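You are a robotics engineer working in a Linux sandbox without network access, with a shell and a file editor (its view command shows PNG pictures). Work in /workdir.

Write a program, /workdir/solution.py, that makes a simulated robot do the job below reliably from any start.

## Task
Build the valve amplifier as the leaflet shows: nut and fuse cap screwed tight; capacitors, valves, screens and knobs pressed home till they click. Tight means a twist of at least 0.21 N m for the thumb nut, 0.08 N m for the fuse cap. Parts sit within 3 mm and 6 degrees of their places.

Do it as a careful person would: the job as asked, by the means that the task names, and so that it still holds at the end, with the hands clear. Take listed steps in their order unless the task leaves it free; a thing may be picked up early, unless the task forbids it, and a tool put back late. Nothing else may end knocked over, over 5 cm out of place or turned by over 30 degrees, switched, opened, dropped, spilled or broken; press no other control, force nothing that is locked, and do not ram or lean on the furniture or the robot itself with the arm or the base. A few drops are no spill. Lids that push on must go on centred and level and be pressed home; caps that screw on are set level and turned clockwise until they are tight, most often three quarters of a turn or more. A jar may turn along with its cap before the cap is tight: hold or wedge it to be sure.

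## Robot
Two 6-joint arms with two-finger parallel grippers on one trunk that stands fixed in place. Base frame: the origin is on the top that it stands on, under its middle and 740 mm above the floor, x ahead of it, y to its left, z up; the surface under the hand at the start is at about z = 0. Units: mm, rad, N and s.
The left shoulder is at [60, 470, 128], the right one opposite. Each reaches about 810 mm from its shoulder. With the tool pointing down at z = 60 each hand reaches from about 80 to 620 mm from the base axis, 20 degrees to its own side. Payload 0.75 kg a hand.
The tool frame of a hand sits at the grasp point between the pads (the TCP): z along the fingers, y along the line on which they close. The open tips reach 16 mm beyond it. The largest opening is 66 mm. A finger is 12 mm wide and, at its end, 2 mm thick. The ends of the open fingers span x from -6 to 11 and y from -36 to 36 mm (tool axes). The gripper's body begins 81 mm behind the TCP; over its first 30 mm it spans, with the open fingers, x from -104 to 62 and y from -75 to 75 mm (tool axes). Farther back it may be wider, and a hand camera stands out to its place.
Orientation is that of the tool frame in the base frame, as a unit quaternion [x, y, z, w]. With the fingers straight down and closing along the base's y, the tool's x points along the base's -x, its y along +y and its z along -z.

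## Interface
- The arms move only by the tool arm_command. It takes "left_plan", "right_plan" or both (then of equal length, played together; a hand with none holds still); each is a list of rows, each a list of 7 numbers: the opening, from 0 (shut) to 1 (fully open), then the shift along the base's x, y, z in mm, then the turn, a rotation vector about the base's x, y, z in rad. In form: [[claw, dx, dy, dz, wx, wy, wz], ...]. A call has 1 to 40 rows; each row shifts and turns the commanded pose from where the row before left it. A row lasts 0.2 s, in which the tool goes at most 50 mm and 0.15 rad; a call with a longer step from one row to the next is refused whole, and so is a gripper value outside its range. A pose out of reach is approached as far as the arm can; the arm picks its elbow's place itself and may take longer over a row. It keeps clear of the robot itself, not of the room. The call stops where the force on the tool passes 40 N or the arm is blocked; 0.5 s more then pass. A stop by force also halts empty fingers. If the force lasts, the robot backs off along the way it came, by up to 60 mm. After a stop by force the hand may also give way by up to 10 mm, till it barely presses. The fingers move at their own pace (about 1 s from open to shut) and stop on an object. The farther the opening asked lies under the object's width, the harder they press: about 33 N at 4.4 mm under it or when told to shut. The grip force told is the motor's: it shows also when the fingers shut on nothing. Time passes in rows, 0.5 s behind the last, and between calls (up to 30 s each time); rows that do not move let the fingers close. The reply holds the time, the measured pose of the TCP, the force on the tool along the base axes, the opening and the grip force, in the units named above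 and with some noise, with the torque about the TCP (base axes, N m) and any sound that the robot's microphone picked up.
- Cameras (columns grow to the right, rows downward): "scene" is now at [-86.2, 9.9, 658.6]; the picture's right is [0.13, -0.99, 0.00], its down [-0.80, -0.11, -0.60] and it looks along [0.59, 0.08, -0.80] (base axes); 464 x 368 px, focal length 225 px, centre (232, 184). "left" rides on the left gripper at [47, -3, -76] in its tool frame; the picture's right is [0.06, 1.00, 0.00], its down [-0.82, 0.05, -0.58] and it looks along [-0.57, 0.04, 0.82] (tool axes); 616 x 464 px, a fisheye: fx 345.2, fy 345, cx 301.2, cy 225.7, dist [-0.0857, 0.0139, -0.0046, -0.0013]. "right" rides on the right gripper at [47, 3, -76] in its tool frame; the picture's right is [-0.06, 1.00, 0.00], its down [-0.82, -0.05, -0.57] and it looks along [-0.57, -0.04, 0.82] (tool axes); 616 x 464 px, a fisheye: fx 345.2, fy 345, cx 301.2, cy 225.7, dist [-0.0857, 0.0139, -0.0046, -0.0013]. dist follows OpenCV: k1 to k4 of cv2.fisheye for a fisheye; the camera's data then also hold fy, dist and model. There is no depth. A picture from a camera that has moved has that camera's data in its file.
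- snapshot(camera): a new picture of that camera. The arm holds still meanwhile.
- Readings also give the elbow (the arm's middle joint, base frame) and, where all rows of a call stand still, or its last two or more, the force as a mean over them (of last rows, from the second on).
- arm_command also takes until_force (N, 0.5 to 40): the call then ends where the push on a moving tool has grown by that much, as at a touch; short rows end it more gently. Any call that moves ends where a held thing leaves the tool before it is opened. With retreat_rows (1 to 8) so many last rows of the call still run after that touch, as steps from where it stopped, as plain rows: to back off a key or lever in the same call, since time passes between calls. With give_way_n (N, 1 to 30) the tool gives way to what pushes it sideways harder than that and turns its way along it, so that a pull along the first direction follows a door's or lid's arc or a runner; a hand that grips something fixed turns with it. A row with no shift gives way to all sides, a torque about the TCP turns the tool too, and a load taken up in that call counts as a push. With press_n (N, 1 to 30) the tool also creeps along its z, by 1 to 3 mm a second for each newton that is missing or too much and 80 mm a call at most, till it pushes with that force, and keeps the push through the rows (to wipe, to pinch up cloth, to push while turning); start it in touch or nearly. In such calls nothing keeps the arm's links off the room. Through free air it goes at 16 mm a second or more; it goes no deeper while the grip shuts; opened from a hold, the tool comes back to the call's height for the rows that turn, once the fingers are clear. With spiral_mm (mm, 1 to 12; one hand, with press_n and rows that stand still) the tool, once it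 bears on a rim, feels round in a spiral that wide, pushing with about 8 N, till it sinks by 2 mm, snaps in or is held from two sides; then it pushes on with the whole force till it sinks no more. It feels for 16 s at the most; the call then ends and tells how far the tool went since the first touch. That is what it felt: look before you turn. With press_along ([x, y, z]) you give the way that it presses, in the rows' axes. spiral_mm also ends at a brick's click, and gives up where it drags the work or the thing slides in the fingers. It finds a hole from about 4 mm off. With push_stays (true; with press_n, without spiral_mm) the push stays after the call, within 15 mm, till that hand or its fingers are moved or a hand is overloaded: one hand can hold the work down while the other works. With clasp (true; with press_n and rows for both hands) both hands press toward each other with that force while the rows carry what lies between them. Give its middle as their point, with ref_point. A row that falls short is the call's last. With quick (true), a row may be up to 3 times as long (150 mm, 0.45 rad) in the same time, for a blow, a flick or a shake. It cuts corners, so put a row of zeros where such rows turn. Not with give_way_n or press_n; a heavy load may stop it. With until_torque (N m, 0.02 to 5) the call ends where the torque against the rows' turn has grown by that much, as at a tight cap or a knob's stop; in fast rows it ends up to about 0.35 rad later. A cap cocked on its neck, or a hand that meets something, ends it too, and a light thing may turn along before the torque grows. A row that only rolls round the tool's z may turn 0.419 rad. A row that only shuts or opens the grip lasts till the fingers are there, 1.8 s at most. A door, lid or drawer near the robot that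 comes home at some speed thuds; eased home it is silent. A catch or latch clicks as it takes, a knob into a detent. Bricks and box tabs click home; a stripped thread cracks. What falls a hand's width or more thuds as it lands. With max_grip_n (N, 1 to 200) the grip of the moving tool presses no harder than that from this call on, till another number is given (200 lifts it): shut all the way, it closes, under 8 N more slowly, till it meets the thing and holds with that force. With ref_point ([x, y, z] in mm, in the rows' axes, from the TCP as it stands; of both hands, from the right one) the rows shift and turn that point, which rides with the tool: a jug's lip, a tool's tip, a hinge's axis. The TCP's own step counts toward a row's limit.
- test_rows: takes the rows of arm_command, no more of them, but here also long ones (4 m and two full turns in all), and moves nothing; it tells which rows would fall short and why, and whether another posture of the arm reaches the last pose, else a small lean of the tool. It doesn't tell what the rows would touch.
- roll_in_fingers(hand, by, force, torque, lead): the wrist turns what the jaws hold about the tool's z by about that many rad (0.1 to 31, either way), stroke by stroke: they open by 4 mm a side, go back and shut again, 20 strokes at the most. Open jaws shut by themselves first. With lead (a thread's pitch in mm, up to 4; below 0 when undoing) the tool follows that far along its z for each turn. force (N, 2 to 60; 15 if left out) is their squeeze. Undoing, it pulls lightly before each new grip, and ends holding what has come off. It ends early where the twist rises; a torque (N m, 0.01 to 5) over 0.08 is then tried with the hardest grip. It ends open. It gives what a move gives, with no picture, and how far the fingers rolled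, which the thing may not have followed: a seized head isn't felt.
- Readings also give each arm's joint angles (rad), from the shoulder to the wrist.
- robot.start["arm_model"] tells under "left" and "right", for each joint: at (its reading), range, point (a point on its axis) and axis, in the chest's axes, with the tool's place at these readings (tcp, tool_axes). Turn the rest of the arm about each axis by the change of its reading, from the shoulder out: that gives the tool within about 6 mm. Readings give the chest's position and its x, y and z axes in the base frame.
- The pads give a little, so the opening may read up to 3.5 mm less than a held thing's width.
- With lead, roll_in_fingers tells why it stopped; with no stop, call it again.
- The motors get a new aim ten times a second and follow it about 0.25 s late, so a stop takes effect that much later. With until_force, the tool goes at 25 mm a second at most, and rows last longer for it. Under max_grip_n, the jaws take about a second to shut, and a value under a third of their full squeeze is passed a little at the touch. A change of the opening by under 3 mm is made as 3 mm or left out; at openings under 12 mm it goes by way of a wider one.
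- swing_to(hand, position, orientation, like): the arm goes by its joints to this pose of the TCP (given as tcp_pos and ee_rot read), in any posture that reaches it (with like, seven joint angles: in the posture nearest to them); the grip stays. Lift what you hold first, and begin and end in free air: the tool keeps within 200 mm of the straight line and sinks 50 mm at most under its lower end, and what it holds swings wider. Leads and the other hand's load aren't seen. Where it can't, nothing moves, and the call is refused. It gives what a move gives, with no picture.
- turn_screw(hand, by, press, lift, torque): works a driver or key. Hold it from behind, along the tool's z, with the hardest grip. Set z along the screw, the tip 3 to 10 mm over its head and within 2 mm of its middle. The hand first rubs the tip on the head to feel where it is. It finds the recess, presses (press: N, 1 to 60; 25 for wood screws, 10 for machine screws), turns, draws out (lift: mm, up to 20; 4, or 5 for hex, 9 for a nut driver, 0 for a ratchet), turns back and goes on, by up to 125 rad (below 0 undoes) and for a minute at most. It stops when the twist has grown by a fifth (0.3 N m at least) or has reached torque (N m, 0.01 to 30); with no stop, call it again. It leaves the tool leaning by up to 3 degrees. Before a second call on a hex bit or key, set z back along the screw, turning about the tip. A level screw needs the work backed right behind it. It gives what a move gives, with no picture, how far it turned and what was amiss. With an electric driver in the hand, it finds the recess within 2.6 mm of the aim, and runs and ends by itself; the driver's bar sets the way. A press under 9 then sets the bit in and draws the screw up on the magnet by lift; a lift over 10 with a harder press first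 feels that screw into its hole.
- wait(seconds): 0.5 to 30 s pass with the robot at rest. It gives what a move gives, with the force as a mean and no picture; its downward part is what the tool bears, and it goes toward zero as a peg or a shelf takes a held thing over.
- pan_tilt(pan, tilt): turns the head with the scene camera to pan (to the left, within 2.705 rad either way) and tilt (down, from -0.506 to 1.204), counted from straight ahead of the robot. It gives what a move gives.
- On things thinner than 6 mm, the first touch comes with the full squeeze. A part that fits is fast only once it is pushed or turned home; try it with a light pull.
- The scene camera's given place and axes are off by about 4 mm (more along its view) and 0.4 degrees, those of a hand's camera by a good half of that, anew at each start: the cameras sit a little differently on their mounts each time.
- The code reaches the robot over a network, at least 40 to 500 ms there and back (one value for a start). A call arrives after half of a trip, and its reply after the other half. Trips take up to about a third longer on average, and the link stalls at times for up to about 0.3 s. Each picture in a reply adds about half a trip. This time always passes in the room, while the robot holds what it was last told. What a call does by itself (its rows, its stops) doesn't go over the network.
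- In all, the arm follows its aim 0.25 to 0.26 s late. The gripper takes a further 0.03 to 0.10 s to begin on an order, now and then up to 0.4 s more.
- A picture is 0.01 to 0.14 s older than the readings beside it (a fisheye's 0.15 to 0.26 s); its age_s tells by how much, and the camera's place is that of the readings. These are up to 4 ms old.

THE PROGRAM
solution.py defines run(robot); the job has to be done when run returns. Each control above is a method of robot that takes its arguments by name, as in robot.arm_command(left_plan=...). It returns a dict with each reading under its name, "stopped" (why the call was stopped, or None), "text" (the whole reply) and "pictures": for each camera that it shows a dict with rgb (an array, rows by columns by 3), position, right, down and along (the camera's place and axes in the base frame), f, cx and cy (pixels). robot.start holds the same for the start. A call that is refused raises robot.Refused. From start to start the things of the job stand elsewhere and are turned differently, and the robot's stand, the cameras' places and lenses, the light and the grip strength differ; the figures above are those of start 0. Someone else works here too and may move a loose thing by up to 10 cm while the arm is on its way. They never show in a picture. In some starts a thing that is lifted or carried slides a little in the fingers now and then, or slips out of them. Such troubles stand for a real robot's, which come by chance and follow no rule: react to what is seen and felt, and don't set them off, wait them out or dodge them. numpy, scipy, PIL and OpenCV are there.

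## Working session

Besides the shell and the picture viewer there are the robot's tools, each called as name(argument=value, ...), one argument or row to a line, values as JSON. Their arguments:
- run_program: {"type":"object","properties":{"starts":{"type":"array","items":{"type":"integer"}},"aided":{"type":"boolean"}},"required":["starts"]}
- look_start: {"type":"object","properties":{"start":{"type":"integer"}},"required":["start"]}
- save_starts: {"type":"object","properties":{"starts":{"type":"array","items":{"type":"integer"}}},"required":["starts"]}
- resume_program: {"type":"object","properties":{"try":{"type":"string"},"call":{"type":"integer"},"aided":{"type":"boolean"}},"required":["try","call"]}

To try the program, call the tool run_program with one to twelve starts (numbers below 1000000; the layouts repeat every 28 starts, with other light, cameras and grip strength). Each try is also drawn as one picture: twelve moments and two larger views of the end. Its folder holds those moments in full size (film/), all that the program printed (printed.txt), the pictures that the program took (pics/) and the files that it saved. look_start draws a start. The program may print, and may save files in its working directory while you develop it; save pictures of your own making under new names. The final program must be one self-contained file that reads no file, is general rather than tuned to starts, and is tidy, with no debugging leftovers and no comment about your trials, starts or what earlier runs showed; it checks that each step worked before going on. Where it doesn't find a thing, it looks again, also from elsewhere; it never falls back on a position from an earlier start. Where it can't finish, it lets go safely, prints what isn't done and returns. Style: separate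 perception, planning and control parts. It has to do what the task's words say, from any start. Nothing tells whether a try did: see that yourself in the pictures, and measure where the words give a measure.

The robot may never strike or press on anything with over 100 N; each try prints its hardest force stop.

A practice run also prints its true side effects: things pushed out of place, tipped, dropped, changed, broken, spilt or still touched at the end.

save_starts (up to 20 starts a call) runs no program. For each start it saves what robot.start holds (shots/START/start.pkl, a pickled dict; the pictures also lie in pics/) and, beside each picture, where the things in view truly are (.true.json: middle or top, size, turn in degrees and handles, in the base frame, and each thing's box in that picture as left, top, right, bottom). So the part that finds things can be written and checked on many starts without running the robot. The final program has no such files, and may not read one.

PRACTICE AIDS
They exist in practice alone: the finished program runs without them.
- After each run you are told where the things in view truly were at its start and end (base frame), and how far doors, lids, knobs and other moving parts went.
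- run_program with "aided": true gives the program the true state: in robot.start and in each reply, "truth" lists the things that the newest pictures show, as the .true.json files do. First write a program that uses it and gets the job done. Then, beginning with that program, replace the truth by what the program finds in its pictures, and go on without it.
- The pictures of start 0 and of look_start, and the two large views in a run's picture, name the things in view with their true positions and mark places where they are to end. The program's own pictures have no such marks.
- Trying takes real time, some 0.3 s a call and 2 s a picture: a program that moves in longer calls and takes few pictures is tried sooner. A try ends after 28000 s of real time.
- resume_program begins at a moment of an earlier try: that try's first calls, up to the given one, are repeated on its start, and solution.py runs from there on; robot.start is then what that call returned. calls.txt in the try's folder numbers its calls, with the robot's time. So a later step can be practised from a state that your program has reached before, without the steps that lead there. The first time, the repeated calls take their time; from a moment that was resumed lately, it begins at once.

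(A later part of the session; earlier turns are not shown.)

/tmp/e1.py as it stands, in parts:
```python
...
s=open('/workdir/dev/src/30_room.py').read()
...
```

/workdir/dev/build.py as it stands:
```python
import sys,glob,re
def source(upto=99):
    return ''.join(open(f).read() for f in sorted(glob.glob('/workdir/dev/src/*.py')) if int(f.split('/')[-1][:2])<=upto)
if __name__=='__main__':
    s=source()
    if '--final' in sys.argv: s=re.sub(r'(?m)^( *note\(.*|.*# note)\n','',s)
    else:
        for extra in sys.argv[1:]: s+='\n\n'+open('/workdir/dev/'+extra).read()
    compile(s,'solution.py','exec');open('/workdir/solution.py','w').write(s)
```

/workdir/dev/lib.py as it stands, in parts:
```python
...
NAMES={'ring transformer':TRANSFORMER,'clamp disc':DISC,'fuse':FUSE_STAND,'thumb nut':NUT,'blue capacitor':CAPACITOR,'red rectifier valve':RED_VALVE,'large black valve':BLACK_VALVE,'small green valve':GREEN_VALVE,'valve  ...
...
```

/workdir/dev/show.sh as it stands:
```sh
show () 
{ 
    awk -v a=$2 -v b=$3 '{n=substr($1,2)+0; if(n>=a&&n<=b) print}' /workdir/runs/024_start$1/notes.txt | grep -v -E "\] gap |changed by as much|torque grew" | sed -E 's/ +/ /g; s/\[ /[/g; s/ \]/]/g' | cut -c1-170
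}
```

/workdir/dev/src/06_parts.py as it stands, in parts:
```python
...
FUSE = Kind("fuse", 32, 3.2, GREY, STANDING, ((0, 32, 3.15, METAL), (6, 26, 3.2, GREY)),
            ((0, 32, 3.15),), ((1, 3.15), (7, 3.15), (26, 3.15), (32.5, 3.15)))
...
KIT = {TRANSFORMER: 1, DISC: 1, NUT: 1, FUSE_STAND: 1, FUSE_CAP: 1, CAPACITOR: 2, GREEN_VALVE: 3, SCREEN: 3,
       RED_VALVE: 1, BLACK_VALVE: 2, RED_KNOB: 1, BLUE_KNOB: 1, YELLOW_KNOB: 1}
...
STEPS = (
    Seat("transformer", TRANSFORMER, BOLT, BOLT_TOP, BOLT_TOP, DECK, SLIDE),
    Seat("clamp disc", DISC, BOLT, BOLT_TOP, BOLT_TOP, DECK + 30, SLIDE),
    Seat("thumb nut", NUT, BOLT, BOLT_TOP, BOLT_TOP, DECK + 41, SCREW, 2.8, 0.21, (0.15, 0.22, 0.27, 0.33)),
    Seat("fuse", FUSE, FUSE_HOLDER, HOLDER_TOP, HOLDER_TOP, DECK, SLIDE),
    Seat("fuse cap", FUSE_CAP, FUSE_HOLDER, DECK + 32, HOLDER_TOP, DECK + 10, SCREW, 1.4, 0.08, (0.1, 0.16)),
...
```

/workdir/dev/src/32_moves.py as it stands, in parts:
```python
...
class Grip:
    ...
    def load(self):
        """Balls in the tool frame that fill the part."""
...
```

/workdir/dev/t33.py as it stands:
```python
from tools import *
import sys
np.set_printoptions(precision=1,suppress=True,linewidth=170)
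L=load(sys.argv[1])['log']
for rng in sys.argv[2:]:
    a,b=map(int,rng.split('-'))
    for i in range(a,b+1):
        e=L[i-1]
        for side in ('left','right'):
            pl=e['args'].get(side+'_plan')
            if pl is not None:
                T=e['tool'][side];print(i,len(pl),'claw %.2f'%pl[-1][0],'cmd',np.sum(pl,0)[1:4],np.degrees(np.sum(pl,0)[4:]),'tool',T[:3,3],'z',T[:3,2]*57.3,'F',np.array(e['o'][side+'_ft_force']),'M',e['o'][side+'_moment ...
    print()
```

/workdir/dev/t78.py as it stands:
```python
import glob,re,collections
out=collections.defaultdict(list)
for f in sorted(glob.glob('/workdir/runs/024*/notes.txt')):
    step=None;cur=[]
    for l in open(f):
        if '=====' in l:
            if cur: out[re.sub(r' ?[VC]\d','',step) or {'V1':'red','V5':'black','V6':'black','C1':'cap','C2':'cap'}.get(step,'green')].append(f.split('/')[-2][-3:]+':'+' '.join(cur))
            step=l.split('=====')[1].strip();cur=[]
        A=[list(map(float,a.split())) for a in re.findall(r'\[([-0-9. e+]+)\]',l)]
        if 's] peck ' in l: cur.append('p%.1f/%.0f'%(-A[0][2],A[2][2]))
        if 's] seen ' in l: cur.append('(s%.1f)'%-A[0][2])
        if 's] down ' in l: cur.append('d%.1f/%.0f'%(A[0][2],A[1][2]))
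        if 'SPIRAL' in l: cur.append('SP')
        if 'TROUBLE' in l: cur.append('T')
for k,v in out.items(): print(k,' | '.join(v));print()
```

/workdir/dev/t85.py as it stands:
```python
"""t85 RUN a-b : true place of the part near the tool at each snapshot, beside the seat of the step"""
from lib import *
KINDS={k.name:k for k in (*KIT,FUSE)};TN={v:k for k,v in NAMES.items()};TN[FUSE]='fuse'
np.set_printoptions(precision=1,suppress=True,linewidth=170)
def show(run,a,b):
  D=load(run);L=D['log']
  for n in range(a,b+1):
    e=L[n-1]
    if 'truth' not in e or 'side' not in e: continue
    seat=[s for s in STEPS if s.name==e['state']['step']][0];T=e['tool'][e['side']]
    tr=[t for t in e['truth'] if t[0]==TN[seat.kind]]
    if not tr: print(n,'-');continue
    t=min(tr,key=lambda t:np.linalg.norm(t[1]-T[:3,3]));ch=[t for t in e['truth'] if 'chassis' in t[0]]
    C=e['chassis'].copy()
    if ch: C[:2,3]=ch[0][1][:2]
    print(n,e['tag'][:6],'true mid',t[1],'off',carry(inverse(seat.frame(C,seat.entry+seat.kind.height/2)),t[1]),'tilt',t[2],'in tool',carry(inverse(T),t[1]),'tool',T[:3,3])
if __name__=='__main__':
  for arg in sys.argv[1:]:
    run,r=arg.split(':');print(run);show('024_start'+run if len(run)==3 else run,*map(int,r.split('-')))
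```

```bash
cd /workdir/runs; for d in 019* 02[0-4]*; do [ -f $d/notes.txt ] || continue; awk -v d=$d '/===== fuse$/{on=1} /===== fuse cap/{on=0} on&&/\] plan/{printf "%s %s %s %s | ",d,$4,$5,$6} on&&/\] peck/{s=$0; sub(/.*peck /,"",s); sub(/\].*/,"]",s); gsub(/ +/," ",s); printf "%s ",s} END{print ""}' $d/notes.txt; done | grep -v '^$' | cut -c1-200; cd /workdir/dev; . ./show.sh; show 345 150 215 | grep -v settled | head -60
```

```text
019_start308 right 0 0.14 | [ 0.3 -0.2 -6.9] 
019_start309 left -20 6.79 | [ 0.2 0.1 -6.8] 
019_start310 right 0 0.18 | [-1. 0.4 -5.7] 
019_start313 right -10 3.13 | [ 1.1 -1.1 -6.6] 
019_start316 right 0 0.15 | [-0.9 0.4 -2.9] 
019_start317 right 28 16.01 | 019_start317 right -28 19.23 | 019_start317 right 28 28.75 | [-0.3 -0.6 -2.1] [ -0. -0.5 -16.4] 
019_start318 left -20 6.87 | [-0.1 0. -6.6] 
019_start319 right 0 0.14 | [-0.3 0.4 -3.9] 
019_start320 left 0 0.20 | [ 0.9 -1.3 -2.4] 
024_start321 right 0 0.11 | [ 0.1 -0.4 -7.6] 
024_start322 right 0 0.14 | [-1.7 1.1 -0.6] [ 0. 0.1 -7.9] 
024_start323 right 0 1.33 | [ 1.3 -1.1 -6.4] 
024_start324 right 0 0.14 | [-0.5 0.3 -6.7] 
024_start327 left 0 0.20 | [ 1. -1. -8.3] 
024_start330 right 0 0.13 | [ 0. -0.4 -7.2] 
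024_start331 right 20 8.21 | [ 0.2 0.4 -6.2] 
024_start333 left 0 0.04 | [ 0.7 0.7 -7.1] 
024_start335 left 0 0.32 | [-0.5 0.2 -6.8] 
024_start341 right -10 3.13 | [ 0.4 -0.6 -9. ] 
024_start345 right 35 15.13 | [ 0.6 0.7 -2.5] [ 2.7 1.5 -2.5] [-0.6 1. -5.3] 024_start345 right 28 17.11 | 024_start345 right 42 19.18 | 024_start345 left 42 23.47 | 024_start345 right -28 26.54 | 024
024_start346 left -20 6.88 | [ 0.9 0. -6.6] 
[152 353s] regrip 26.40 [-0.4 0.3 17.8]
[154 360s] rolled False [0.5 3.7 7.1] [-0. -0.6 85.8] 26.40
[154 360s] turned 7.53 False
[156 364s] track 0.96 shift [0.1 1.1 -1.6]
[156 364s] centre 0.95 [-0.1 -0.4 -0.2] from hand [3.2 -3.8 9.]
[162 376s] regrip 26.70 [1.2 0.1 19.]
[164 382s] rolled False [-1.1 1.9 6.1] [-0. -0.6 84.8] 26.70
[164 382s] turned 12.64 False
[166 386s] track 0.98 shift [-0.1 0.6 -1.7]
[166 386s] centre 0.93 [0. -0.4 -0.1] from hand [1.9 -4.8 8.9]
[170 394s] regrip 27.00 [0.6 0.2 18.5]
[172 400s] rolled False [1.1 -1. 5.8] [-0.1 -0.4 84.] 27.00
[172 400s] turned 17.76 False
[174 405s] track 0.98 shift [0.2 0.9 -1.8]
[174 405s] centre 0.93 [-0.3 -0.4 -0.1] from hand [1.6 -5. 8.4]
[178 412s] regrip 26.40 [0.8 0.2 18.6]
[180 419s] rolled False [-0.3 0.6 7.] [-0. -0.7 82.2] 26.00
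[180 419s] turned 22.89 False
[182 424s] track 0.92 shift [-0.2 0.7 -1.6]
[182 424s] centre 0.80 [0.1 -0.4 0.] from hand [0.1 -5.5 10.2]
[188 435s] regrip 26.40 [-0.2 0.1 20.1]
[190 442s] rolled False [-0.5 2. 8.3] [0.2 -0.5 82.6] 26.40
[190 442s] turned 28.03 False
[192 446s] track 0.96 shift [0. 0.8 -1.7]
[192 446s] centre 0.87 [-0.2 -0.6 0.] from hand [1.2 -5.8 9.3]
[195 452s] regrip 26.70 [0.3 0.4 20.4]
[198 466s] rolled False [-0.8 -1.1 6.1] [-0.2 -0.9 81.2] 26.70
[198 466s] turned 33.16 False
[200 471s] track 1.00 shift [0.3 0.9 -1.3]
[200 471s] centre 0.90 [-0.4 -0.7 -0.] from hand [0.7 -5.4 8.5]
[206 482s] regrip 27.00 [-0.3 0.2 20.5]
[208 494s] rolled True [-0.6 1. 1.4] [-0. -0.8 80.8] 27.00
[209 499s] slow 0.15 by 0.153 [0.1 0. 0.4] [-0. -0.9 80.6] 27.00
[210 503s] slow 0.22 passed
[211 505s] rolled True [0.5 -0.3 1.3] [-0.3 -0.8 80.7] 26.40
[212 506s] slow 0.15 by 0.013 [-0.2 0.3 0.8] [-0.3 -0.8 80.7] 26.40
[213 508s] slow 0.22 by 0.012 [-0.2 0. 0.2] [-0.3 -0.8 80.7] 26.40
[214 512s] slow 0.27 by 0.063 [-0.5 1.8 0.5] [-0.2 -0.9 80.7] 26.40
[215 515s] slow 0.33 by 0.143 [0.7 0.1 -0.3] [-0.1 -1.2 80.6] 26.40
[215 515s] turned 38.51 True
[215 515s] TIGHT 38.51
```

```bash
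cd /workdir/dev; . ./show.sh; show 345 219 290 | cut -c1-130 | head -70; python3 t85.py 345:219-290; python3 t33.py 024_start345 233-262 | cut -c1-140
```

```text
[220 522s] ===== fuse
[223 533s] look fuse stand standing fit 0.84 view 1.00 way 0.00 0.00 moved [-0.5 -0.8 0.] turn 0.00
[223 533s] plan right 35 15.13 16.00 [361. -185.6 18.] [0. 0. 1.] -> None
[225 539s] settled 1 [-0.1 -1.1 -3.4] [0. -0. -0.]
[227 542s] at False [2.5 0.5 1.2] [-2.3 -2.5 2.3]
[228 544s] at False [-0.7 -0.4 2.9] [4.3 5.8 -0.6]
[229 546s] taken [-12.9 1.7 31.9] [32.8 -0.3 -47.]
[234 558s] in hand 0.75 [0.5 -0.1 0.8 -0. -0.2 0.]
[234 558s] track 0.98 shift [0.4 3. 1.3]
[235 561s] settled 1 [-0.4 -0.1 1.5] [-0.2 -0.1 0.2]
[236 563s] first [0.6 0.7 -2.5] [2.1 6.3 7.5]
[236 563s] peck [0.6 0.7 -2.5] [-0.2 0.2] [2.1 6.3 7.5] 5.00
[237 563s] in hand 0.79 [-0.2 -0. 0. 0. -0.2 -0.]
[237 563s] track 0.98 shift [0.5 -0.1 0.3]
[237 563s] seen [0.6 0.7 -2.2]
[239 566s] in hand 0.72 [0.1 0. 0.2 -0. 0. 0.]
[239 566s] track 0.96 shift [0.5 0.3 0.5]
[242 572s] settled 3 [0.4 -0. -0.2] [-0.1 0. 0.1]
[243 574s] first [0. 0.1 -1.5] [1. 3.6 1.]
[246 580s] peck [2.7 1.5 -2.5] [-1. -0.9] [2.1 8.2 8.] 5.00
[247 580s] in hand 0.75 [2. -0.2 2.8 -0. 3.7 0.]
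[247 580s] track 0.97 shift [0.8 -0.4 0.1]
[247 580s] seen [5. 4.1 -3.3]
[249 583s] in hand 0.95 [0.7 -0.2 3.4 -0. 4.6 0.]
[249 583s] track 1.00 shift [0.7 0.3 0.2]
[254 592s] settled 4 [3.2 0.6 4.1] [0.6 1.1 0.5]
[255 594s] first [-0.6 1. -5.3] [2.3 8.7 7.5]
[255 594s] peck [-0.6 1. -5.3] [-1.4 0.4] [2.3 8.7 7.5] 5.00
[256 594s] in hand 0.98 [0.2 -0.1 0.2 0. 0.3 0.]
[256 594s] track 1.00 shift [0.8 0.2 0.]
[256 594s] seen [-0.6 1.1 -5.2]
[257 598s] down [4.6 4.2 11.7] [4.4 10.2 17.9] 5.30
[258 600s] down [5.7 3.6 11.1] [-2.2 -6.9 14.9] 5.30
[260 604s] TROUBLE the right arm does not reach that far
[265 614s] settled 2 [-0.7 0.7 -2.7] [-0.3 0.2 0.1]
[266 617s] touch z off 4.54 [2.7 2.2 1.3]
[267 618s] touch z off 4.67 [-1.5 -3.4 -0.2]
[268 620s] touch z off 4.62 [-2.7 -2.8 -0.1]
[272 626s] look fuse stand standing fit 0.82 view 1.00 way 1.00 0.00 moved [0.3 -1. 0.] turn 0.00
[272 626s] plan right 28 17.11 16.00 [362.7 -188. 18.] [0. 0. 1.] -> None
[274 630s] settled 1 [-0.1 -1. 1.3] [0.1 -0.2 0.]
[276 634s] at False [-0.7 -0.8 -0.3] [1.3 1.8 4.]
[277 636s] TROUBLE the fuse is not in the fingers
[282 644s] look fuse stand standing fit 0.33 view 1.00 way 0.00 0.00 moved [-0.6 -1.3 0.] turn 0.00
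[282 644s] plan right 42 19.18 16.00 [362.1 -189.3 18.] [0. 0. 1.] -> None
[284 649s] settled 1 [-1.5 0.4 0.8] [-0. 0.1 0.1]
[286 653s] at False [0.9 0. -0.1] [-0.1 0.4 2.2]
[287 655s] TROUBLE the fuse is not in the fingers
345
220 after  true mid [125.0, 131.0, 88.0] off [ -0.4  -0.  -11. ] tilt 0 in tool [-4.6 -9.  50.1] tool [122.9 123.6 138.5]
223 look f true mid [363.0, -186.0, 20.0] off [   3.3 -325.4  -54. ] tilt 0 in tool [-16.9  -3.2  88.8] tool [ 395.2 -188.   104.6]
234 track  true mid [351.0, 136.0, 94.0] off [ 0.2 -3.2 20. ] tilt 1 in tool [-2.3  1.6 20.3] tool [342.5 130.9 111.9]
237 track  true mid [351.0, 140.0, 73.0] off [ 0.7  0.1 -1. ] tilt 1 in tool [-2.2  2.4 19.4] tool [342.2 136.   90.2]
239 track  true mid [351.0, 141.0, 82.0] off [0.6 1.2 8. ] tilt 1 in tool [-1.8  2.4 19.6] tool [341.9 136.7  99. ]
247 track  true mid [352.0, 141.0, 73.0] off [ 1.7  1.1 -1. ] tilt 4 in tool [-2.4  1.9 19. ] tool [343.6 136.5  89.8]
249 track  true mid [350.0, 139.0, 82.0] off [-0.4 -0.8  8. ] tilt 6 in tool [-2.6  2.4 19.2] tool [342.3 136.   99.7]
256 track  true mid [347.0, 138.0, 74.0] off [-3.5 -1.6  0. ] tilt 11 in tool [-2.9  2.4 18.9] tool [340.4 136.2  92. ]
261 troubl true mid [344.0, 130.0, 78.0] off [-6.7 -9.7  4. ] tilt 22 in tool [-4.3  2.4 17.2] tool [339.1 130.1  95.2]
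272 look f true mid [363.0, -194.0, 18.0] off [   1.5 -334.1  -56. ] tilt 91 in tool [-23.8  -7.  128.7] tool [ 376.6 -172.4  146.6]
278 troubl true mid [363.0, -194.0, 18.0] off [   1.5 -334.1  -56. ] tilt 91 in tool [ 0.  -4.3 23. ] tool [ 367.6 -183.2   38.3]
282 look f true mid [363.0, -194.0, 18.0] off [   1.5 -334.1  -56. ] tilt 91 in tool [-26.8  -5.4 131.3] tool [ 383.1 -187.1  150.5]
288 -
233 10 claw 0.00 cmd [ 3.4 -2.1  9. ] [ 4.3 -1.1  0.5] tool [342.5 130.9 111.9] z [ 25.5  21.2 -46.7] F [ 6.8 20.9  0.2] M [-0.24, 0.06, -0.
235 6 claw 0.00 cmd [ -2.5   7.1 -32.5] [-1.6  0.6  0.2] tool [342.2 135.3  95.1] z [ 25.5  20.8 -46.9] F [ -5.1 -13.9  -0.2] M [-0.24, 0.07
236 6 claw 0.00 cmd [ -1.3  -2.3 -11.7] [-0.8  0.2  0.2] tool [342.2 136.   90.2] z [ 25.5  20.7 -46.9] F [2.1 6.3 7.5] M [-0.32, 0.16, -0.1
238 7 claw 0.00 cmd [ 0.7  1.8 32.7] [ 1.6 -1.1 -0. ] tool [341.9 136.7  99. ] z [ 25.7  20.8 -46.8] F [ 1.   0.7 -3.7] M [0.13, -0.09, 0.06
240 4 claw 0.00 cmd [-0.  -2.9 -6. ] [-0.1  0.4 -0.3] tool [340.7 134.6  92.9] z [ 25.4  20.4 -47.1] F [ 6.6 20.3 -0.8] M [-0.18, 0.03, -0.1
241 4 claw 0.00 cmd [1.6 1.7 6.4] [ 0.9 -0.2 -0.1] tool [340.3 135.3  95.2] z [ 25.4  20.7 -47. ] F [-0.1  0.3 -4.1] M [0.27, -0.04, 0.07] g
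242 4 claw 0.00 cmd [ 1.3  0.1 -1.5] [-0.1 -0.2  0. ] tool [341.2 135.5  96.7] z [ 25.6  20.8 -46.9] F [ 0.8  1.4 -3.2] M [-0.04, 0.09, -0.0
243 7 claw 0.00 cmd [ -0.5  -2.1 -18.6] [-1.1  0.4  0.1] tool [341.5 135.5  91. ] z [ 25.7  20.9 -46.8] F [1.  3.6 1. ] M [-0.21, 0.13, -0.0
244 4 claw 0.00 cmd [ 0.  0. -4.] [0. 0. 0.] tool [342.1 135.8  89.9] z [ 25.9  21.2 -46.5] F [ 3.4 13.9  5.7] M [-0.28, 0.17, -0.06] gap 5.
245 4 claw 0.00 cmd [ 0.  0. -4.] [0. 0. 0.] tool [342.3 136.   90. ] z [ 26.   21.3 -46.4] F [1.8 5.4 6.8] M [-0.34, 0.18, -0.08] gap 5.0 {
246 4 claw 0.00 cmd [ 0.  0. -4.] [0. 0. 0.] tool [343.6 136.5  89.8] z [ 26.3  21.6 -46.1] F [2.1 8.2 8. ] M [-0.33, 0.1, -0.11] gap 5.0 {}
248 10 claw 0.00 cmd [ 0.7  1.1 15.1] [-3.3  2.8  0.1] tool [342.3 136.   99.7] z [ 23.6  18.7 -48.8] F [ -7.3 -18.2  -2.7] M [0.24, -0.13, 
250 6 claw 0.00 cmd [-2.7 -0.2 -6.3] [-4.9  4.5 -0.6] tool [339.4 135.   95.5] z [ 21.1  15.6 -50.9] F [-3.  -7.9  1.8] M [0.2, -0.13, 0.04]
251 3 claw 0.00 cmd [0.3 0.7 2. ] [ 0.  -0.   0.1] tool [339.6 134.7  97.4] z [ 21.1  15.6 -50.9] F [-2.6 -5.6  0.6] M [0.23, -0.16, 0.01] g
252 3 claw 0.00 cmd [0. 0. 0.] [-0. -0.  0.] tool [339.7 134.8  97.4] z [ 21.2  15.6 -50.9] F [-2.6 -5.4  0.1] M [0.22, -0.16, 0.04] gap 5.0
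253 3 claw 0.00 cmd [ 0.  0. -0.] [-0. -0.  0.] tool [339.7 134.8  97.4] z [ 21.2  15.6 -50.9] F [-1.8 -5.1  1.3] M [0.18, -0.12, 0.02] gap 
254 3 claw 0.00 cmd [0. 0. 0.] [0. 0. 0.] tool [339.8 134.9  97.4] z [ 21.2  15.7 -50.9] F [-1.8 -4.7  0.2] M [0.17, -0.08, 0.0] gap 5.0 {}
255 6 claw 0.00 cmd [ 0.  -0.1 -8.4] [ 0.  0. -0.] tool [340.4 136.2  92. ] z [ 21.3  16.  -50.7] F [2.3 8.7 7.5] M [-0.25, 0.18, -0.04] gap
257 12 claw 0.00 cmd [  4.9  -4.2 -28.7] [-1.2  0.8 -0.8] tool [345.  138.5  90.6] z [ 21.9  17.3 -50. ] F [ 4.4 10.2 17.9] M [-0.21, 0.15, 
258 5 claw 0.00 cmd [ -2.1  -3.8 -11.6] [-1.7  0.8  0. ] tool [346.1 138.1  90.1] z [ 22.   17.  -50.1] F [-2.2 -6.9 14.9] M [0.46, -0.14, 0
259 9 claw 0.00 cmd [-4.3  8.4 52.5] [ 2.7 -1.4  0.7] tool [339.8 131.9  95.1] z [ 20.6  14.9 -51.3] F [-0.5 -2.   1.1] M [0.03, 0.03, 0.0] 
260 1 claw 0.00 cmd [-1.6 -4.  -0.2] [-1.1 -0.7 -0.5] tool [339.1 130.1  95.2] z [ 21.3  14.1 -51.3] F [ 0.   0.  -0.2] M [0.24, -0.05, 0.08
262 1 claw 0.00 cmd [-0.8 -1.8  0.1] [-0.8 -0.7 -0.3] tool [339.4 126.4  84. ] z [ 21.7  12.2 -51.6] F [ 4.   9.  -2.9] M [-0.21, 0.14, -0.0
```

```bash
cd /workdir/dev; . ./show.sh; show 327 575 604 | cut -c1-130; OMP_NUM_THREADS=1 python3 t78.py 2>&1 | cut -c1-260 | head -40
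```

```text
[575 1144s] over [0.7 -1.1 7.6] [0.9 -1. 2.5]
[580 1151s] settled 4 [0.9 0.2 1.1] [0.2 -0.2 -0.2]
[581 1153s] first [-1. -0.2 0.6] [-2.2 3.6 17.3]
[581 1153s] peck [-1. -0.2 0.6] [-0.1 0.2] [-2.2 3.6 17.3] 27.80
[583 1155s] in hand 0.83 [0.1 -0.1 -0.5 -0. 0.2 0.]
[583 1155s] track 0.94 shift [-0.4 -0.2 -0.5]
[588 1163s] settled 4 [0.3 0.8 -0.2] [0.2 -0.2 0.]
[589 1165s] first [0.6 -2.8 -0.3] [-0.7 1.2 19.1]
[589 1165s] peck [0.6 -2.8 -0.3] [-0.2 0.4] [-0.7 1.2 19.1] 27.80
[591 1167s] in hand 0.77 [-0.5 -0.1 -0.2 0. 0.6 -0.]
[591 1167s] track 0.92 shift [-0.9 -0.2 -0.9]
[596 1175s] settled 4 [-0.4 0.7 -0.9] [0.3 -0. 0.2]
[597 1177s] first [0.7 1.8 0.6] [-2.1 5.1 19.6]
[597 1177s] peck [0.7 1.8 0.6] [0.1 0.] [-2.1 5.1 19.6] 27.50
[599 1179s] in hand 0.85 [1. 0.1 -0.3 0. -0.2 -0.]
[599 1179s] track 0.92 shift [-1. 0.4 -0.7]
[601 1183s] settled 2 [0.5 0.5 1.] [0. 0.1 0.2]
[602 1185s] first [-1.2 -0.5 0.4] [-2.9 4.2 20.7]
[602 1185s] peck [-1.2 -0.5 0.4] [-0.1 0.4] [-2.9 4.2 20.7] 27.50
[604 1187s] in hand 0.79 [0.1 -0.1 -0.3 0. 0.1 -0.]
[604 1187s] track 0.90 shift [-0.4 -0.2 -0.6]
transformer 321:p8.4/0 d1.0/3 | 322:p7.8/-1 d1.8/1 | 323:p7.9/-2 d1.6/1 | 324:p7.2/-1 d0.7/3 | 327:p6.4/1 d0.6/10 | 330:p7.9/-0 d0.9/4 | 331:p8.0/-1 d1.2/7 | 333:p7.7/-1 d1.0/12 | 335:p8.0/-1 d0.6/-1 | 341:T p7.2/-0 d0.2/4 | 345:T T p7.6/0 d0.6/15 | 346:p6.1/1

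clamp disc 321:p7.2/1 d2.0/12 | 322:p8.4/3 d1.3/12 | 323:p7.3/3 d1.4/5 | 324:p7.6/3 d0.7/9 | 327:p7.5/3 d1.4/19 | 330:p0.6/10 p6.4/3 d1.9/8 | 331:p8.7/2 d0.3/2 | 333:p6.6/3 d1.3/12 | 335:p6.6/0 d1.3/1 | 341:p7.6/3 d0.8/10 | 345:p7.0/3 d0.9/12 | 346:p6.8/4 d0.9

thumb nut 321:p5.4/7 (s5.8) | 322:T T p5.0/7 (s5.3) | 323:p4.6/8 (s5.0) | 324:p5.3/10 (s5.7) | 327:p6.7/14 (s6.4) | 330:T T T p1.2/10 p5.6/8 (s6.0) | 331:p5.2/11 (s5.0) | 333:p4.5/14 (s4.7) | 335:p5.6/12 (s5.3) | 341:p3.7/10 (s4.4) | 345:p4.6/13 (s4.7) | 346:p

fuse 321:p7.6/3 d-1.1/7 | 322:p0.6/10 p7.9/2 d0.2/6 | 323:p6.4/2 d-0.7/6 | 324:p6.7/4 d-0.3/8 | 327:p8.3/4 d1.7/18 | 330:p7.2/2 d-0.6/6 | 331:p6.2/0 d0.5/9 | 333:p7.1/3 d1.1/16 | 335:p6.8/4 d2.6/11 | 341:p9.0/1 d0.3/7 | 346:p6.6/3 d1.9/9

fuse cap 321:T T p-0.5/8 p1.9/11 (s1.9) | 322:p1.3/10 (s1.5) | 323:p1.7/8 (s1.9) | 324:T T T T p0.3/8 p2.9/8 (s2.4) | 327:p1.3/14 (s2.1) | 330:p1.8/14 (s2.5) | 331:p2.6/15 (s2.0) | 333:p2.4/15 (s2.3) | 335:T T p1.8/8 (s1.9) | 341:p2.0/8 (s2.0) | 346:p1.6/11 (s

cap 321:p6.7/6 d2.3/6 | 321:p0.8/7 p7.1/2 d1.6/8 | 322:p0.4/8 p0.9/13 p0.6/11 p6.4/1 d2.1/1 | 322:p7.5/8 (s7.4) d1.7/5 | 323:p4.6/6 (s3.9) p2.5/8 (s0.3) p1.8/8 p2.1/8 (s3.8) p6.4/0 d1.0/2 | 323:p6.1/2 d1.0/8 | 324:p7.2/3 d1.6/11 | 324:p7.0/8 (s7.1) d1.7/10 | 3

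green 321:p6.1/3 d2.7/14 | 321:p6.5/2 d1.5/8 | 321:p7.8/2 d0.1/8 | 322:p6.6/9 (s6.6) d2.5/8 | 322:p6.5/5 d2.3/13 | 322:p6.4/8 (s6.4) d2.6/12 | 323:p7.0/2 d1.3/12 | 323:p6.0/-0 d2.0/6 | 323:p2.0/8 p7.9/10 (s7.7) d1.3/9 | 324:p7.7/5 d1.3/9 | 324:p5.9/8 (s5.8) d3

screen 321:p-0.5/11 p7.7/2 d1.0/4 d0.8/14 d1.0/12 | 321:p6.5/10 (s6.3) d2.7/8 | 321:p6.9/3 d1.1/12 d3.3/2 d1.5/9 | 321:p-0.2/9 p6.1/2 d2.4/4 | 321:p6.4/6 d2.4/9 | 322:p6.3/9 (s6.8) d2.1/11 | 322:p6.7/2 d2.2/3 d1.7/14 d1.9/6 | 322:p-0.9/12 p6.6/4 d2.2/11 | 322:

red 321:p6.8/3 d1.7/13 | 322:p7.4/4 d1.4/10 | 323:p7.3/7 d1.7/8 | 324:p6.5/4 d1.4/12 | 327:T T p2.4/11 (s2.3) p2.3/8 (s2.3) p2.4/12 (s2.4) p7.2/3 d-1.0/4 | 330:T T p6.8/3 d2.0/11 | 331:p6.2/8 (s7.2) d1.8/10 | 333:p7.4/4 d0.7/11 | 335:p6.2/7 d2.7/12 | 341:p7.1/

black 321:p6.3/3 d2.6/11 | 321:p5.9/10 (s5.5) d3.5/7 | 322:p5.3/8 (s5.3) d3.5/10 | 322:p6.7/8 (s5.9) d3.0/12 | 323:p4.0/9 (s3.7) p4.2/11 (s3.7) p3.7/10 (s3.6) p3.8/9 (s3.5) p-4.3/11 SP p1.4/10 p0.8/9 p0.8/8 p0.3/9 p-0.1/9 p-0.4/8 SP p2.0/16 p3.6/8 (s2.7) p2.9/

GAIN 321:p6.7/3 d0.4/8 | 322:p8.2/-2 d1.3/1 | 324:p9.7/0 d-1.5/5 | 327:p1.2/11 p6.6/4 d0.5/3 | 330:p1.1/10 p7.3/3 d-0.3/9 | 331:p6.8/4 d1.6/5 | 333:p0.1/13 p6.6/6 d4.3/10 | 335:p8.1/3 d0.7/7 | 341:p1.2/9 p7.9/4 d2.8/10 | 346:p7.4/4 d-0.9/6

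TONE 321:p0.3/9 p6.6/3 d-0.3/8 | 322:p0.6/11 p6.0/2 d0.5/4 | 324:p6.1/3 d-1.5/6 | 327:p7.8/3 d0.7/12 | 330:p7.9/2 d0.2/4 | 331:p7.2/4 d0.4/12 | 333:p7.2/2 d1.0/14 | 335:p6.7/2 d-0.7/4 | 341:p7.7/4 d0.2/10 | 346:p7.1/4 d-0.5/8
```

```bash
cd /workdir/dev; python3 t33.py 024_start327 574-590 | cut -c1-150;  OMP_NUM_THREADS=1 python3 t78.py 2>&1 | grep -E "^(screen|cap|black|green)" | fold -w 250
```

```text
574 5 claw 0.00 cmd [ -2.4   1.1 -15.6] [0.9 0.2 0.5] tool [168.9 191.  128.7] z [ -0.    0.4 -57.3] F [0.7 0.3 2.4] M [0.17, 0.02, -0.02] gap 27.8 {}
575 8 claw 0.00 cmd [  0.7  -1.  -33.3] [ 0.2 -0.4  0.6] tool [168.8 189.3  94.5] z [ -0.1   0.4 -57.3] F [ 0.9 -1.   2.5] M [0.05, 0.02, -0.06] gap 2
576 4 claw 0.00 cmd [-0.6  1.1 -3.7] [ 0.1 -0.2 -0.1] tool [168.5 189.7  91.5] z [ -0.1   0.3 -57.3] F [ 0.7 -0.8  3.4] M [0.14, 0.06, -0.05] gap 27.8
577 4 claw 0.00 cmd [-0.5  0.6  1.3] [-0.1 -0.2 -0.2] tool [167.5 191.   90.4] z [  0.2   0.7 -57.3] F [ 1.3 -2.8  1.1] M [0.11, -0.01, -0.06] gap 27.
578 4 claw 0.00 cmd [ 1.2 -0.8  0.3] [-0.4  0.3  0.7] tool [167.1 190.2  90.3] z [ -0.2   0.3 -57.3] F [ 2.  -4.   0.4] M [0.13, 0.1, -0.04] gap 27.8 
579 4 claw 0.00 cmd [1.7 0.4 0.1] [ 0.2 -0.4 -0.8] tool [168.2 191.2  90. ] z [  0.2   0.5 -57.3] F [ 1.6 -5.7  0.9] M [0.13, 0.15, 0.0] gap 27.8 {}
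580 4 claw 0.00 cmd [-0.4 -2.2  0.7] [-0.3  0.4  0.8] tool [167.1 190.1  89.8] z [ -0.2   0.2 -57.3] F [-0.3  1.9  0. ] M [0.16, 0.04, -0.07] gap 27.8
581 7 claw 0.00 cmd [  1.    2.9 -10.6] [ 0.8 -0.3 -0.4] tool [166.9 190.3  87.5] z [  0.2   0.2 -57.3] F [-2.2  3.6 17.3] M [0.34, -0.03, -0.02] gap 
582 6 claw 0.00 cmd [ 0.1 -2.7 20.9] [-1.3 -0.3 -0.4] tool [166.7 191.8  94.6] z [  0.    0.5 -57.3] F [-0.4 -2.2 -5.1] M [-0.14, -0.05, 0.07] gap 27.
584 4 claw 0.00 cmd [  1.5  -0.7 -11.1] [0.7 0.6 0.5] tool [168.8 191.6  90.8] z [ -0.2   1.  -57.3] F [-2.8  4.1  0.1] M [0.14, 0.07, -0.01] gap 27.8
585 4 claw 0.00 cmd [-0.3 -0.7  2.2] [-1.  -0.3  0.2] tool [168.6 188.2  91. ] z [ -0.2  -0.  -57.3] F [ 2.7 -4.  -1.7] M [0.15, 0.06, 0.02] gap 27.8 
586 4 claw 0.00 cmd [-0.4  3.3  0.5] [ 0.5 -0.3 -0.4] tool [169.4 190.5  89.2] z [  0.    0.3 -57.3] F [ 3.6 -6.4 -0.5] M [-0.04, 0.02, 0.01] gap 27.8
587 4 claw 0.00 cmd [-2.1 -0.7  0.1] [-0.2  0.3 -0.2] tool [168.8 191.4  90. ] z [  0.1   0.2 -57.3] F [ 3.2 -6.9 -0.6] M [0.04, 0.01, 0.0] gap 27.8 {
588 4 claw 0.00 cmd [ 1.  -3.9  0.1] [0.  0.2 0. ] tool [168.2 189.5  91. ] z [ -0.3   0.1 -57.3] F [-2.6  5.2 -0.8] M [-0.17, -0.12, 0.01] gap 27.8 {
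589 7 claw 0.00 cmd [  0.3   3.8 -14. ] [ 1.1 -0.1  0.5] tool [168.9 187.8  86.6] z [  0.1  -0.2 -57.3] F [-0.7  1.2 19.1] M [0.37, 0.07, -0.02] gap 2
590 6 claw 0.00 cmd [ 1.5 -2.3 21.8] [-1.5 -0.4 -0.3] tool [169.3 190.8  94.7] z [ -0.    0.2 -57.3] F [ 0.9 -1.4 -4.4] M [-0.19, 0.0, 0.01] gap 27.8 

cap 321:p6.7/6 d2.3/6 | 321:p0.8/7 p7.1/2 d1.6/8 | 322:p0.4/8 p0.9/13 p0.6/11 p6.4/1 d2.1/1 | 322:p7.5/8 (s7.4) d1.7/5 | 323:p4.6/6 (s3.9) p2.5/8 (s0.3) p1.8/8 p2.1/8 (s3.8) p6.4/0 d1.0/2 | 323:p6.1/2 d1.0/8 | 324:p7.2/3 d1.6/11 | 324:p7.0/8 (s7.1) d
1.7/10 | 327:p7.2/4 d0.9/10 | 327:p7.7/3 d0.4/11 | 330:p7.0/5 d1.9/9 | 330:p7.5/7 (s7.3) d1.6/12 | 331:T T p1.4/10 p7.1/7 (s6.8) d2.1/6 | 331:p6.9/6 d1.7/13 | 333:p7.7/6 d1.0/15 | 333:p7.1/4 d1.6/14 | 335:p7.0/8 (s7.0) d2.0/9 | 335:p7.1/5 d1.9/10 | 3
41:p6.9/2 d2.0/4 | 341:p1.0/9 p0.2/9 p1.9/11 p7.1/4 d1.7/9 | 346:p7.0/8 (s7.7) d1.4/4 | 346:p7.3/8 (s7.8) d1.2/4
green 321:p6.1/3 d2.7/14 | 321:p6.5/2 d1.5/8 | 321:p7.8/2 d0.1/8 | 322:p6.6/9 (s6.6) d2.5/8 | 322:p6.5/5 d2.3/13 | 322:p6.4/8 (s6.4) d2.6/12 | 323:p7.0/2 d1.3/12 | 323:p6.0/-0 d2.0/6 | 323:p2.0/8 p7.9/10 (s7.7) d1.3/9 | 324:p7.7/5 d1.3/9 | 324:p5.9/8
 (s5.8) d3.1/15 | 324:p6.5/2 d-0.2/7 | 327:p6.2/10 (s5.9) d2.6/20 | 327:p8.1/4 d-1.5/10 | 327:p6.6/14 (s7.0) d1.9/17 | 330:p2.2/10 (s2.2) p2.3/14 (s2.4) p1.4/13 p7.5/3 d1.0/13 | 330:p5.8/9 (s6.2) d2.8/12 | 330:p6.4/2 d1.1/0 | 331:p6.4/8 (s6.2) d2.7/1
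3 | 331:p6.5/3 d2.1/8 | 331:p7.7/3 d0.7/12 | 333:p0.5/17 p6.5/4 d2.1/15 | 333:p6.6/5 d2.1/16 | 333:p5.5/9 (s6.7) d2.2/13 | 335:p6.5/2 d2.0/9 | 335:p0.8/7 p7.2/6 d1.7/12 | 335:p-4.5/20 p0.1/22 p7.4/8 (s7.1) d1.6/15 | 341:p6.6/4 d0.8/11 | 341:p7.5/8 (s
7.4) d1.4/9 | 341:p4.6/9 (s5.1) d3.7/14 | 346:p6.4/4 d0.6/6 | 346:p7.4/6 d-1.1/1 | 346:p7.1/2 d1.2/8
screen 321:p-0.5/11 p7.7/2 d1.0/4 d0.8/14 d1.0/12 | 321:p6.5/10 (s6.3) d2.7/8 | 321:p6.9/3 d1.1/12 d3.3/2 d1.5/9 | 321:p-0.2/9 p6.1/2 d2.4/4 | 321:p6.4/6 d2.4/9 | 322:p6.3/9 (s6.8) d2.1/11 | 322:p6.7/2 d2.2/3 d1.7/14 d1.9/6 | 322:p-0.9/12 p6.6/4 d2.2
/11 | 322:p6.5/5 d2.4/8 | 323:p8.1/5 d0.7/12 d1.3/6 d1.4/11 | 323:p6.8/3 d1.9/6 | 323:p6.5/2 d1.6/14 | 323:p6.2/6 d2.6/9 | 324:p6.3/3 d-0.0/3 d0.8/10 d0.7/12 | 324:p-0.4/9 p-1.4/8 p-1.2/12 p-1.2/7 p6.4/8 (s6.3) d2.7/9 | 324:p-0.5/7 p-0.5/9 p-0.8/12 p
-0.8/9 p6.2/3 d1.9/8 | 324:p6.2/4 d2.5/9 | 327:p6.0/4 d1.1/11 d1.8/18 d1.8/19 | 327:p-0.6/17 p0.3/19 p-0.6/20 p-0.4/21 p6.9/4 d1.5/13 d1.4/17 d1.4/16 | 327:p6.8/8 (s7.3) d1.3/15 | 327:p7.2/7 (s6.9) d1.6/15 | 327:p-1.3/16 p6.2/5 d1.6/18 | 330:p7.6/2 d
1.2/3 d1.3/11 d1.4/12 | 330:p-1.3/11 p6.1/7 (s6.3) d2.7/10 | 330:p-0.6/14 p6.8/3 d1.2/13 d1.5/13 d0.9/9 | 330:p-0.9/7 p6.0/4 d1.9/6 | 330:T p6.7/8 (s6.7) d1.9/13 | 331:p6.5/9 (s6.8) d2.2/12 | 331:p6.8/3 d1.2/8 d1.3/12 d1.5/13 | 331:p6.3/6 d2.4/13 | 3
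31:p6.3/7 (s6.7) d2.4/10 | 333:p6.7/9 (s7.9) d1.0/10 | 333:p7.2/3 d1.2/14 d1.2/16 d1.2/11 | 333:p-0.4/15 p6.6/8 (s7.6) d0.8/15 | 333:p6.5/8 (s7.2) d1.8/10 | 335:p6.4/7 (s6.6) d2.3/6 | 335:p7.7/6 d1.2/12 d1.4/9 d1.4/8 | 335:p6.6/7 (s7.1) d1.7/14 | 335
:p6.5/3 d2.1/6 | 341:p6.7/4 d0.4/12 d0.6/12 d0.6/11 | 341:p6.5/2 d1.6/5 | 341:p7.1/5 d1.6/12 | 341:p6.8/5 d2.1/3 | 346:p7.0/4 d1.6/12 d1.5/13 d1.4/14 | 346:p0.1/10 p6.1/11 (s6.3) d2.7/14 | 346:p6.3/0 d2.3/5 | 346:p6.5/9 (s7.5) d1.4/12
black 321:p6.3/3 d2.6/11 | 321:p5.9/10 (s5.5) d3.5/7 | 322:p5.3/8 (s5.3) d3.5/10 | 322:p6.7/8 (s5.9) d3.0/12 | 323:p4.0/9 (s3.7) p4.2/11 (s3.7) p3.7/10 (s3.6) p3.8/9 (s3.5) p-4.3/11 SP p1.4/10 p0.8/9 p0.8/8 p0.3/9 p-0.1/9 p-0.4/8 SP p2.0/16 p3.6/8 (s
2.7) p2.9/10 (s2.3) p2.4/12 (s2.6) p6.8/3 p2.9/11 (s2.7) SP p12.7/8 (s12.5) d-0.6/-1 d2.6/2 d1.3/2 | 324:p1.8/8 p7.3/3 d-0.2/-1 | 324:p7.3/2 d-0.3/2 | 327:p5.2/10 (s5.3) d3.5/17 | 327:p5.1/9 (s4.8) d4.1/14 | 330:p4.3/8 (s4.4) d4.5/9 | 330:p5.1/12 (s6
.2) d2.4/15 | 331:p6.5/2 d1.9/14 | 331:p6.7/10 (s6.9) d2.0/15 | 333:p5.9/11 (s5.9) d2.9/16 | 333:p6.7/10 (s6.2) d2.1/20 | 335:p7.3/8 (s7.2) d1.6/13 | 335:p6.6/2 d1.6/13 | 341:p7.3/2 d1.9/2 | 341:p7.3/4 d1.4/13 | 346:p7.2/3 d0.7/13 | 346:p7.3/1 d0.5/8
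```

```bash
cd /workdir/dev; cat > t93.py <<'E'
from lib import *
import glob,re
KINDS={k.name:k for k in (*KIT,FUSE)};TN={v:k for k,v in NAMES.items()};TN[FUSE]='fuse'
res={}
for d in sorted(glob.glob('/workdir/runs/024*')):
    run=d.split('/')[-1];L=load(run)['log']
    for line in open(d+'/notes.txt'):
        if '] seen ' in line:
            n=int(line[1:].split()[0]);e=L[n-1];seat=[s for s in STEPS if s.name==e['state']['step']][0];T=e['tool'][e['side']]
            est=-float(re.findall(r'\[([^\]]*)\]',line)[1].split()[2])
            tr=[t for t in e['truth'] if t[0]==TN[seat.kind]]
            if not tr: continue
            t=min(tr,key=lambda t:np.linalg.norm(t[1]-T[:3,3]))
            res.setdefault(seat.kind.name,[]).append('%.1f/%.0f'%(est,seat.entry+seat.kind.height/2-t[1][2]))
for k,v in res.items(): print(k,'est/true',*v)
E
OMP_NUM_THREADS=1 python3 t93.py | fold -w 250; cat t87.py | head -30
```

```text
thumb nut est/true 5.8/5 5.3/5 5.0/5 5.7/5 6.4/5 6.0/5 5.0/5 4.7/5 5.3/5 4.4/5 4.7/5 4.9/5
valve screen est/true 6.3/8 6.8/8 6.3/8 7.3/7 6.9/7 6.3/8 6.7/8 6.8/8 6.7/8 7.9/8 7.6/7 7.2/8 6.6/7 7.1/8 6.3/8 7.5/8
black valve est/true 5.5/8 5.3/8 5.9/8 3.7/8 3.7/8 3.6/8 3.5/8 2.7/0 2.3/0 2.6/-1 2.7/-1 12.5/7 5.3/8 4.8/8 4.4/8 6.2/8 6.9/8 5.9/8 6.2/8 7.2/8
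capacitor est/true 7.4/8 3.9/2 0.3/0 3.8/2 7.1/8 7.3/8 6.8/8 7.0/8 7.7/8 7.8/8
green valve est/true 6.6/8 6.4/8 7.7/8 5.8/8 5.9/8 7.0/8 2.2/2 2.4/2 6.2/8 6.2/8 6.7/8 7.1/8 7.4/8 5.1/8
red valve est/true 2.3/0 2.3/0 2.4/0 7.2/8
fuse est/true 2.2/1 3.3/1 5.2/0
from lib import *
import glob,re
rows=[]
for f in sorted(glob.glob('/workdir/runs/024*/notes.txt')):
    run=f.split('/')[-2];L=load(run)['log']
    for l in open(f):
        A=[list(map(float,a.split())) for a in re.findall(r'\[([-0-9. e+]+)\]',l)]
        if 's] first ' in l: a=int(l[1:].split()[0]);d0=-A[0][2]
        if 's] peck ' in l and a:
            b=int(l[1:].split()[0]);side='left' if 'left_plan' in L[a-1]['args'] else 'right';step=L[a-1]['state']['step']
            z=[L[i-1]['tool'][side][2,3] for i in range(a,b+1)];F=[L[i-1]['o'][side+'_ft_force'][2] for i in range(a,b+1)]
            cmd=[-L[i-1]['args'][side+'_plan'][:,3].sum() for i in range(a+1,b+1)]
            rows.append((run[-3:],a,step,d0,-A[0][2],np.diff(z)*-1,F,cmd));a=None
ins=[r for r in rows if r[4]>5.5];outs=[r for r in rows if r[4]<2.6 and r[2] not in('fuse cap','thumb nut') and not(r[0]=='323' and r[2]=='V5')]
def fmt(r): return '%s:%d %s d%.1f/%.0f '%(r[0],r[1],r[2][:4],r[3],r[6][0])+' '.join('%.1f/%.0f'%(p,f) for p,f in zip(r[5],r[6][1:]))
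print(len(ins),'in; steps',np.bincount([len(r[5]) for r in ins]),'first depth pct',np.percentile([r[3] for r in ins],[0,5,25,50,75,95]),'first force',np.percentile([r[6][0] for r in ins],[0,5,50,95,100]))
print('IN, slow:',' | '.join(fmt(r) for r in ins if len(r[5]) and (r[5][:-1]<1.2).any() or len(r[5])==1 and r[5][0]<1.0))
print('OUT:',' | '.join(fmt(r) for r in outs))
```

```bash
cd /workdir/dev; OMP_NUM_THREADS=1 python3 t87.py | fold -w 250
```

```text
195 in; steps [ 14 118  44  17   2] first depth pct [-1.3   0.24  2.35  3.8   4.8   6.13] first force [-3.1  -0.29  2.8   4.39  7.4 ]
IN, slow: 321:66 tran d-0.9/-1 1.0/-0 4.8/-0 3.5/0 | 321:378 C1 d5.9/1 0.8/6 | 321:604 scre d4.1/0 1.0/2 2.5/2 | 321:645 scre d-0.2/4 4.0/-0 0.3/2 1.7/3 0.8/10 | 321:928 V6 d2.3/2 2.4/2 1.0/6 0.1/10 | 321:959 GAIN d5.7/3 1.0/3 | 322:428 C2 d4.3/2 0.2
/2 3.0/8 | 322:922 TONE d4.2/-0 1.7/-1 0.0/-0 0.1/2 | 323:663 scre d-0.5/6 1.0/7 2.6/2 3.7/3 | 323:995 V5 d0.6/3 2.7/7 0.9/2 2.3/3 | 324:574 V4 d5.6/2 0.1/2 0.8/2 | 324:618 scre d2.5/2 2.4/3 0.8/4 0.5/3 | 327:419 V2 d5.7/4 0.5/10 | 330:555 V3 d5.5/0 
0.3/9 | 331:68 tran d1.3/-2 -0.0/2 0.2/4 -0.0/6 6.5/-1 | 331:91 clam d3.7/0 1.1/1 3.8/2 | 331:866 LEVE d0.1/0 0.9/2 2.0/1 4.2/2 | 341:637 scre d3.5/2 1.6/2 0.5/2 0.9/2 | 341:846 V6 d4.8/2 1.2/3 1.3/4 | 346:369 C2 d5.2/3 0.5/3 1.6/8 | 346:594 scre d4.
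9/2 1.1/6 0.1/11
OUT: 321:418 C2 d0.7/4 0.1/6 -0.0/7 | 321:600 scre d-0.5/11  | 321:736 scre d-0.2/9  | 321:986 TONE d0.3/9  | 322:234 fuse d0.5/7 0.1/10 | 322:356 C1 d0.1/3 0.2/6 0.1/8 | 322:362 C1 d0.9/13  | 322:367 C1 d0.6/11  | 322:697 scre d-2.7/3 1.8/12 | 322:9
19 TONE d0.6/11  | 323:369 C1 d2.5/8  | 323:377 C1 d1.8/8  | 323:385 C1 d1.8/1 0.1/4 0.3/8 | 323:568 V4 d2.0/8  | 324:662 scre d-0.7/5 0.3/9 | 324:667 scre d-1.4/5 -0.1/8 | 324:674 scre d-1.4/6 0.2/12 | 324:680 scre d-1.2/7  | 324:733 scre d-0.5/7  |
 324:736 scre d-0.8/2 0.3/9 | 324:741 scre d-0.9/6 0.1/12 | 324:746 scre d-0.8/9  | 324:886 V5 d1.8/8  | 324:1016 LEVE d0.3/7 0.2/12 | 327:581 scre d-0.6/17  | 327:589 scre d0.3/19  | 327:597 scre d-0.6/20  | 327:602 scre d-0.4/21  | 327:752 scre d-1
.3/16  | 327:843 V1 d2.4/11  | 327:848 V1 d2.3/8  | 327:855 V1 d2.4/12  | 327:984 GAIN d1.2/11  | 330:88 clam d0.6/10  | 330:487 V2 d2.2/10  | 330:493 V2 d2.1/3 0.2/14 | 330:499 V2 d1.4/13  | 330:708 scre d-1.8/3 0.5/11 | 330:762 scre d-0.6/14  | 330
:805 scre d-0.9/2 0.0/7 | 330:1073 GAIN d1.1/10  | 331:314 C1 d1.4/4 0.0/10 | 331:850 LEVE d-1.2/5 -0.0/7 | 331:855 LEVE d0.4/10  | 331:861 LEVE d1.1/7  | 333:397 V2 d0.5/17  | 333:601 scre d-0.4/15  | 333:812 GAIN d0.1/13  | 335:472 V3 d0.8/7  | 335
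:539 V4 d-4.5/20  | 335:543 V4 d0.1/22  | 341:408 C2 d0.1/-3 0.9/9 | 341:417 C2 d-0.5/1 0.4/2 0.2/9 | 341:426 C2 d1.4/1 0.3/4 0.1/5 0.1/5 0.0/11 | 341:871 GAIN d1.0/4 0.2/9 | 345:236 fuse d2.5/8  | 345:243 fuse d1.5/1 1.1/6 -0.1/7 0.2/8 | 346:586 scr
e d0.1/10 
```

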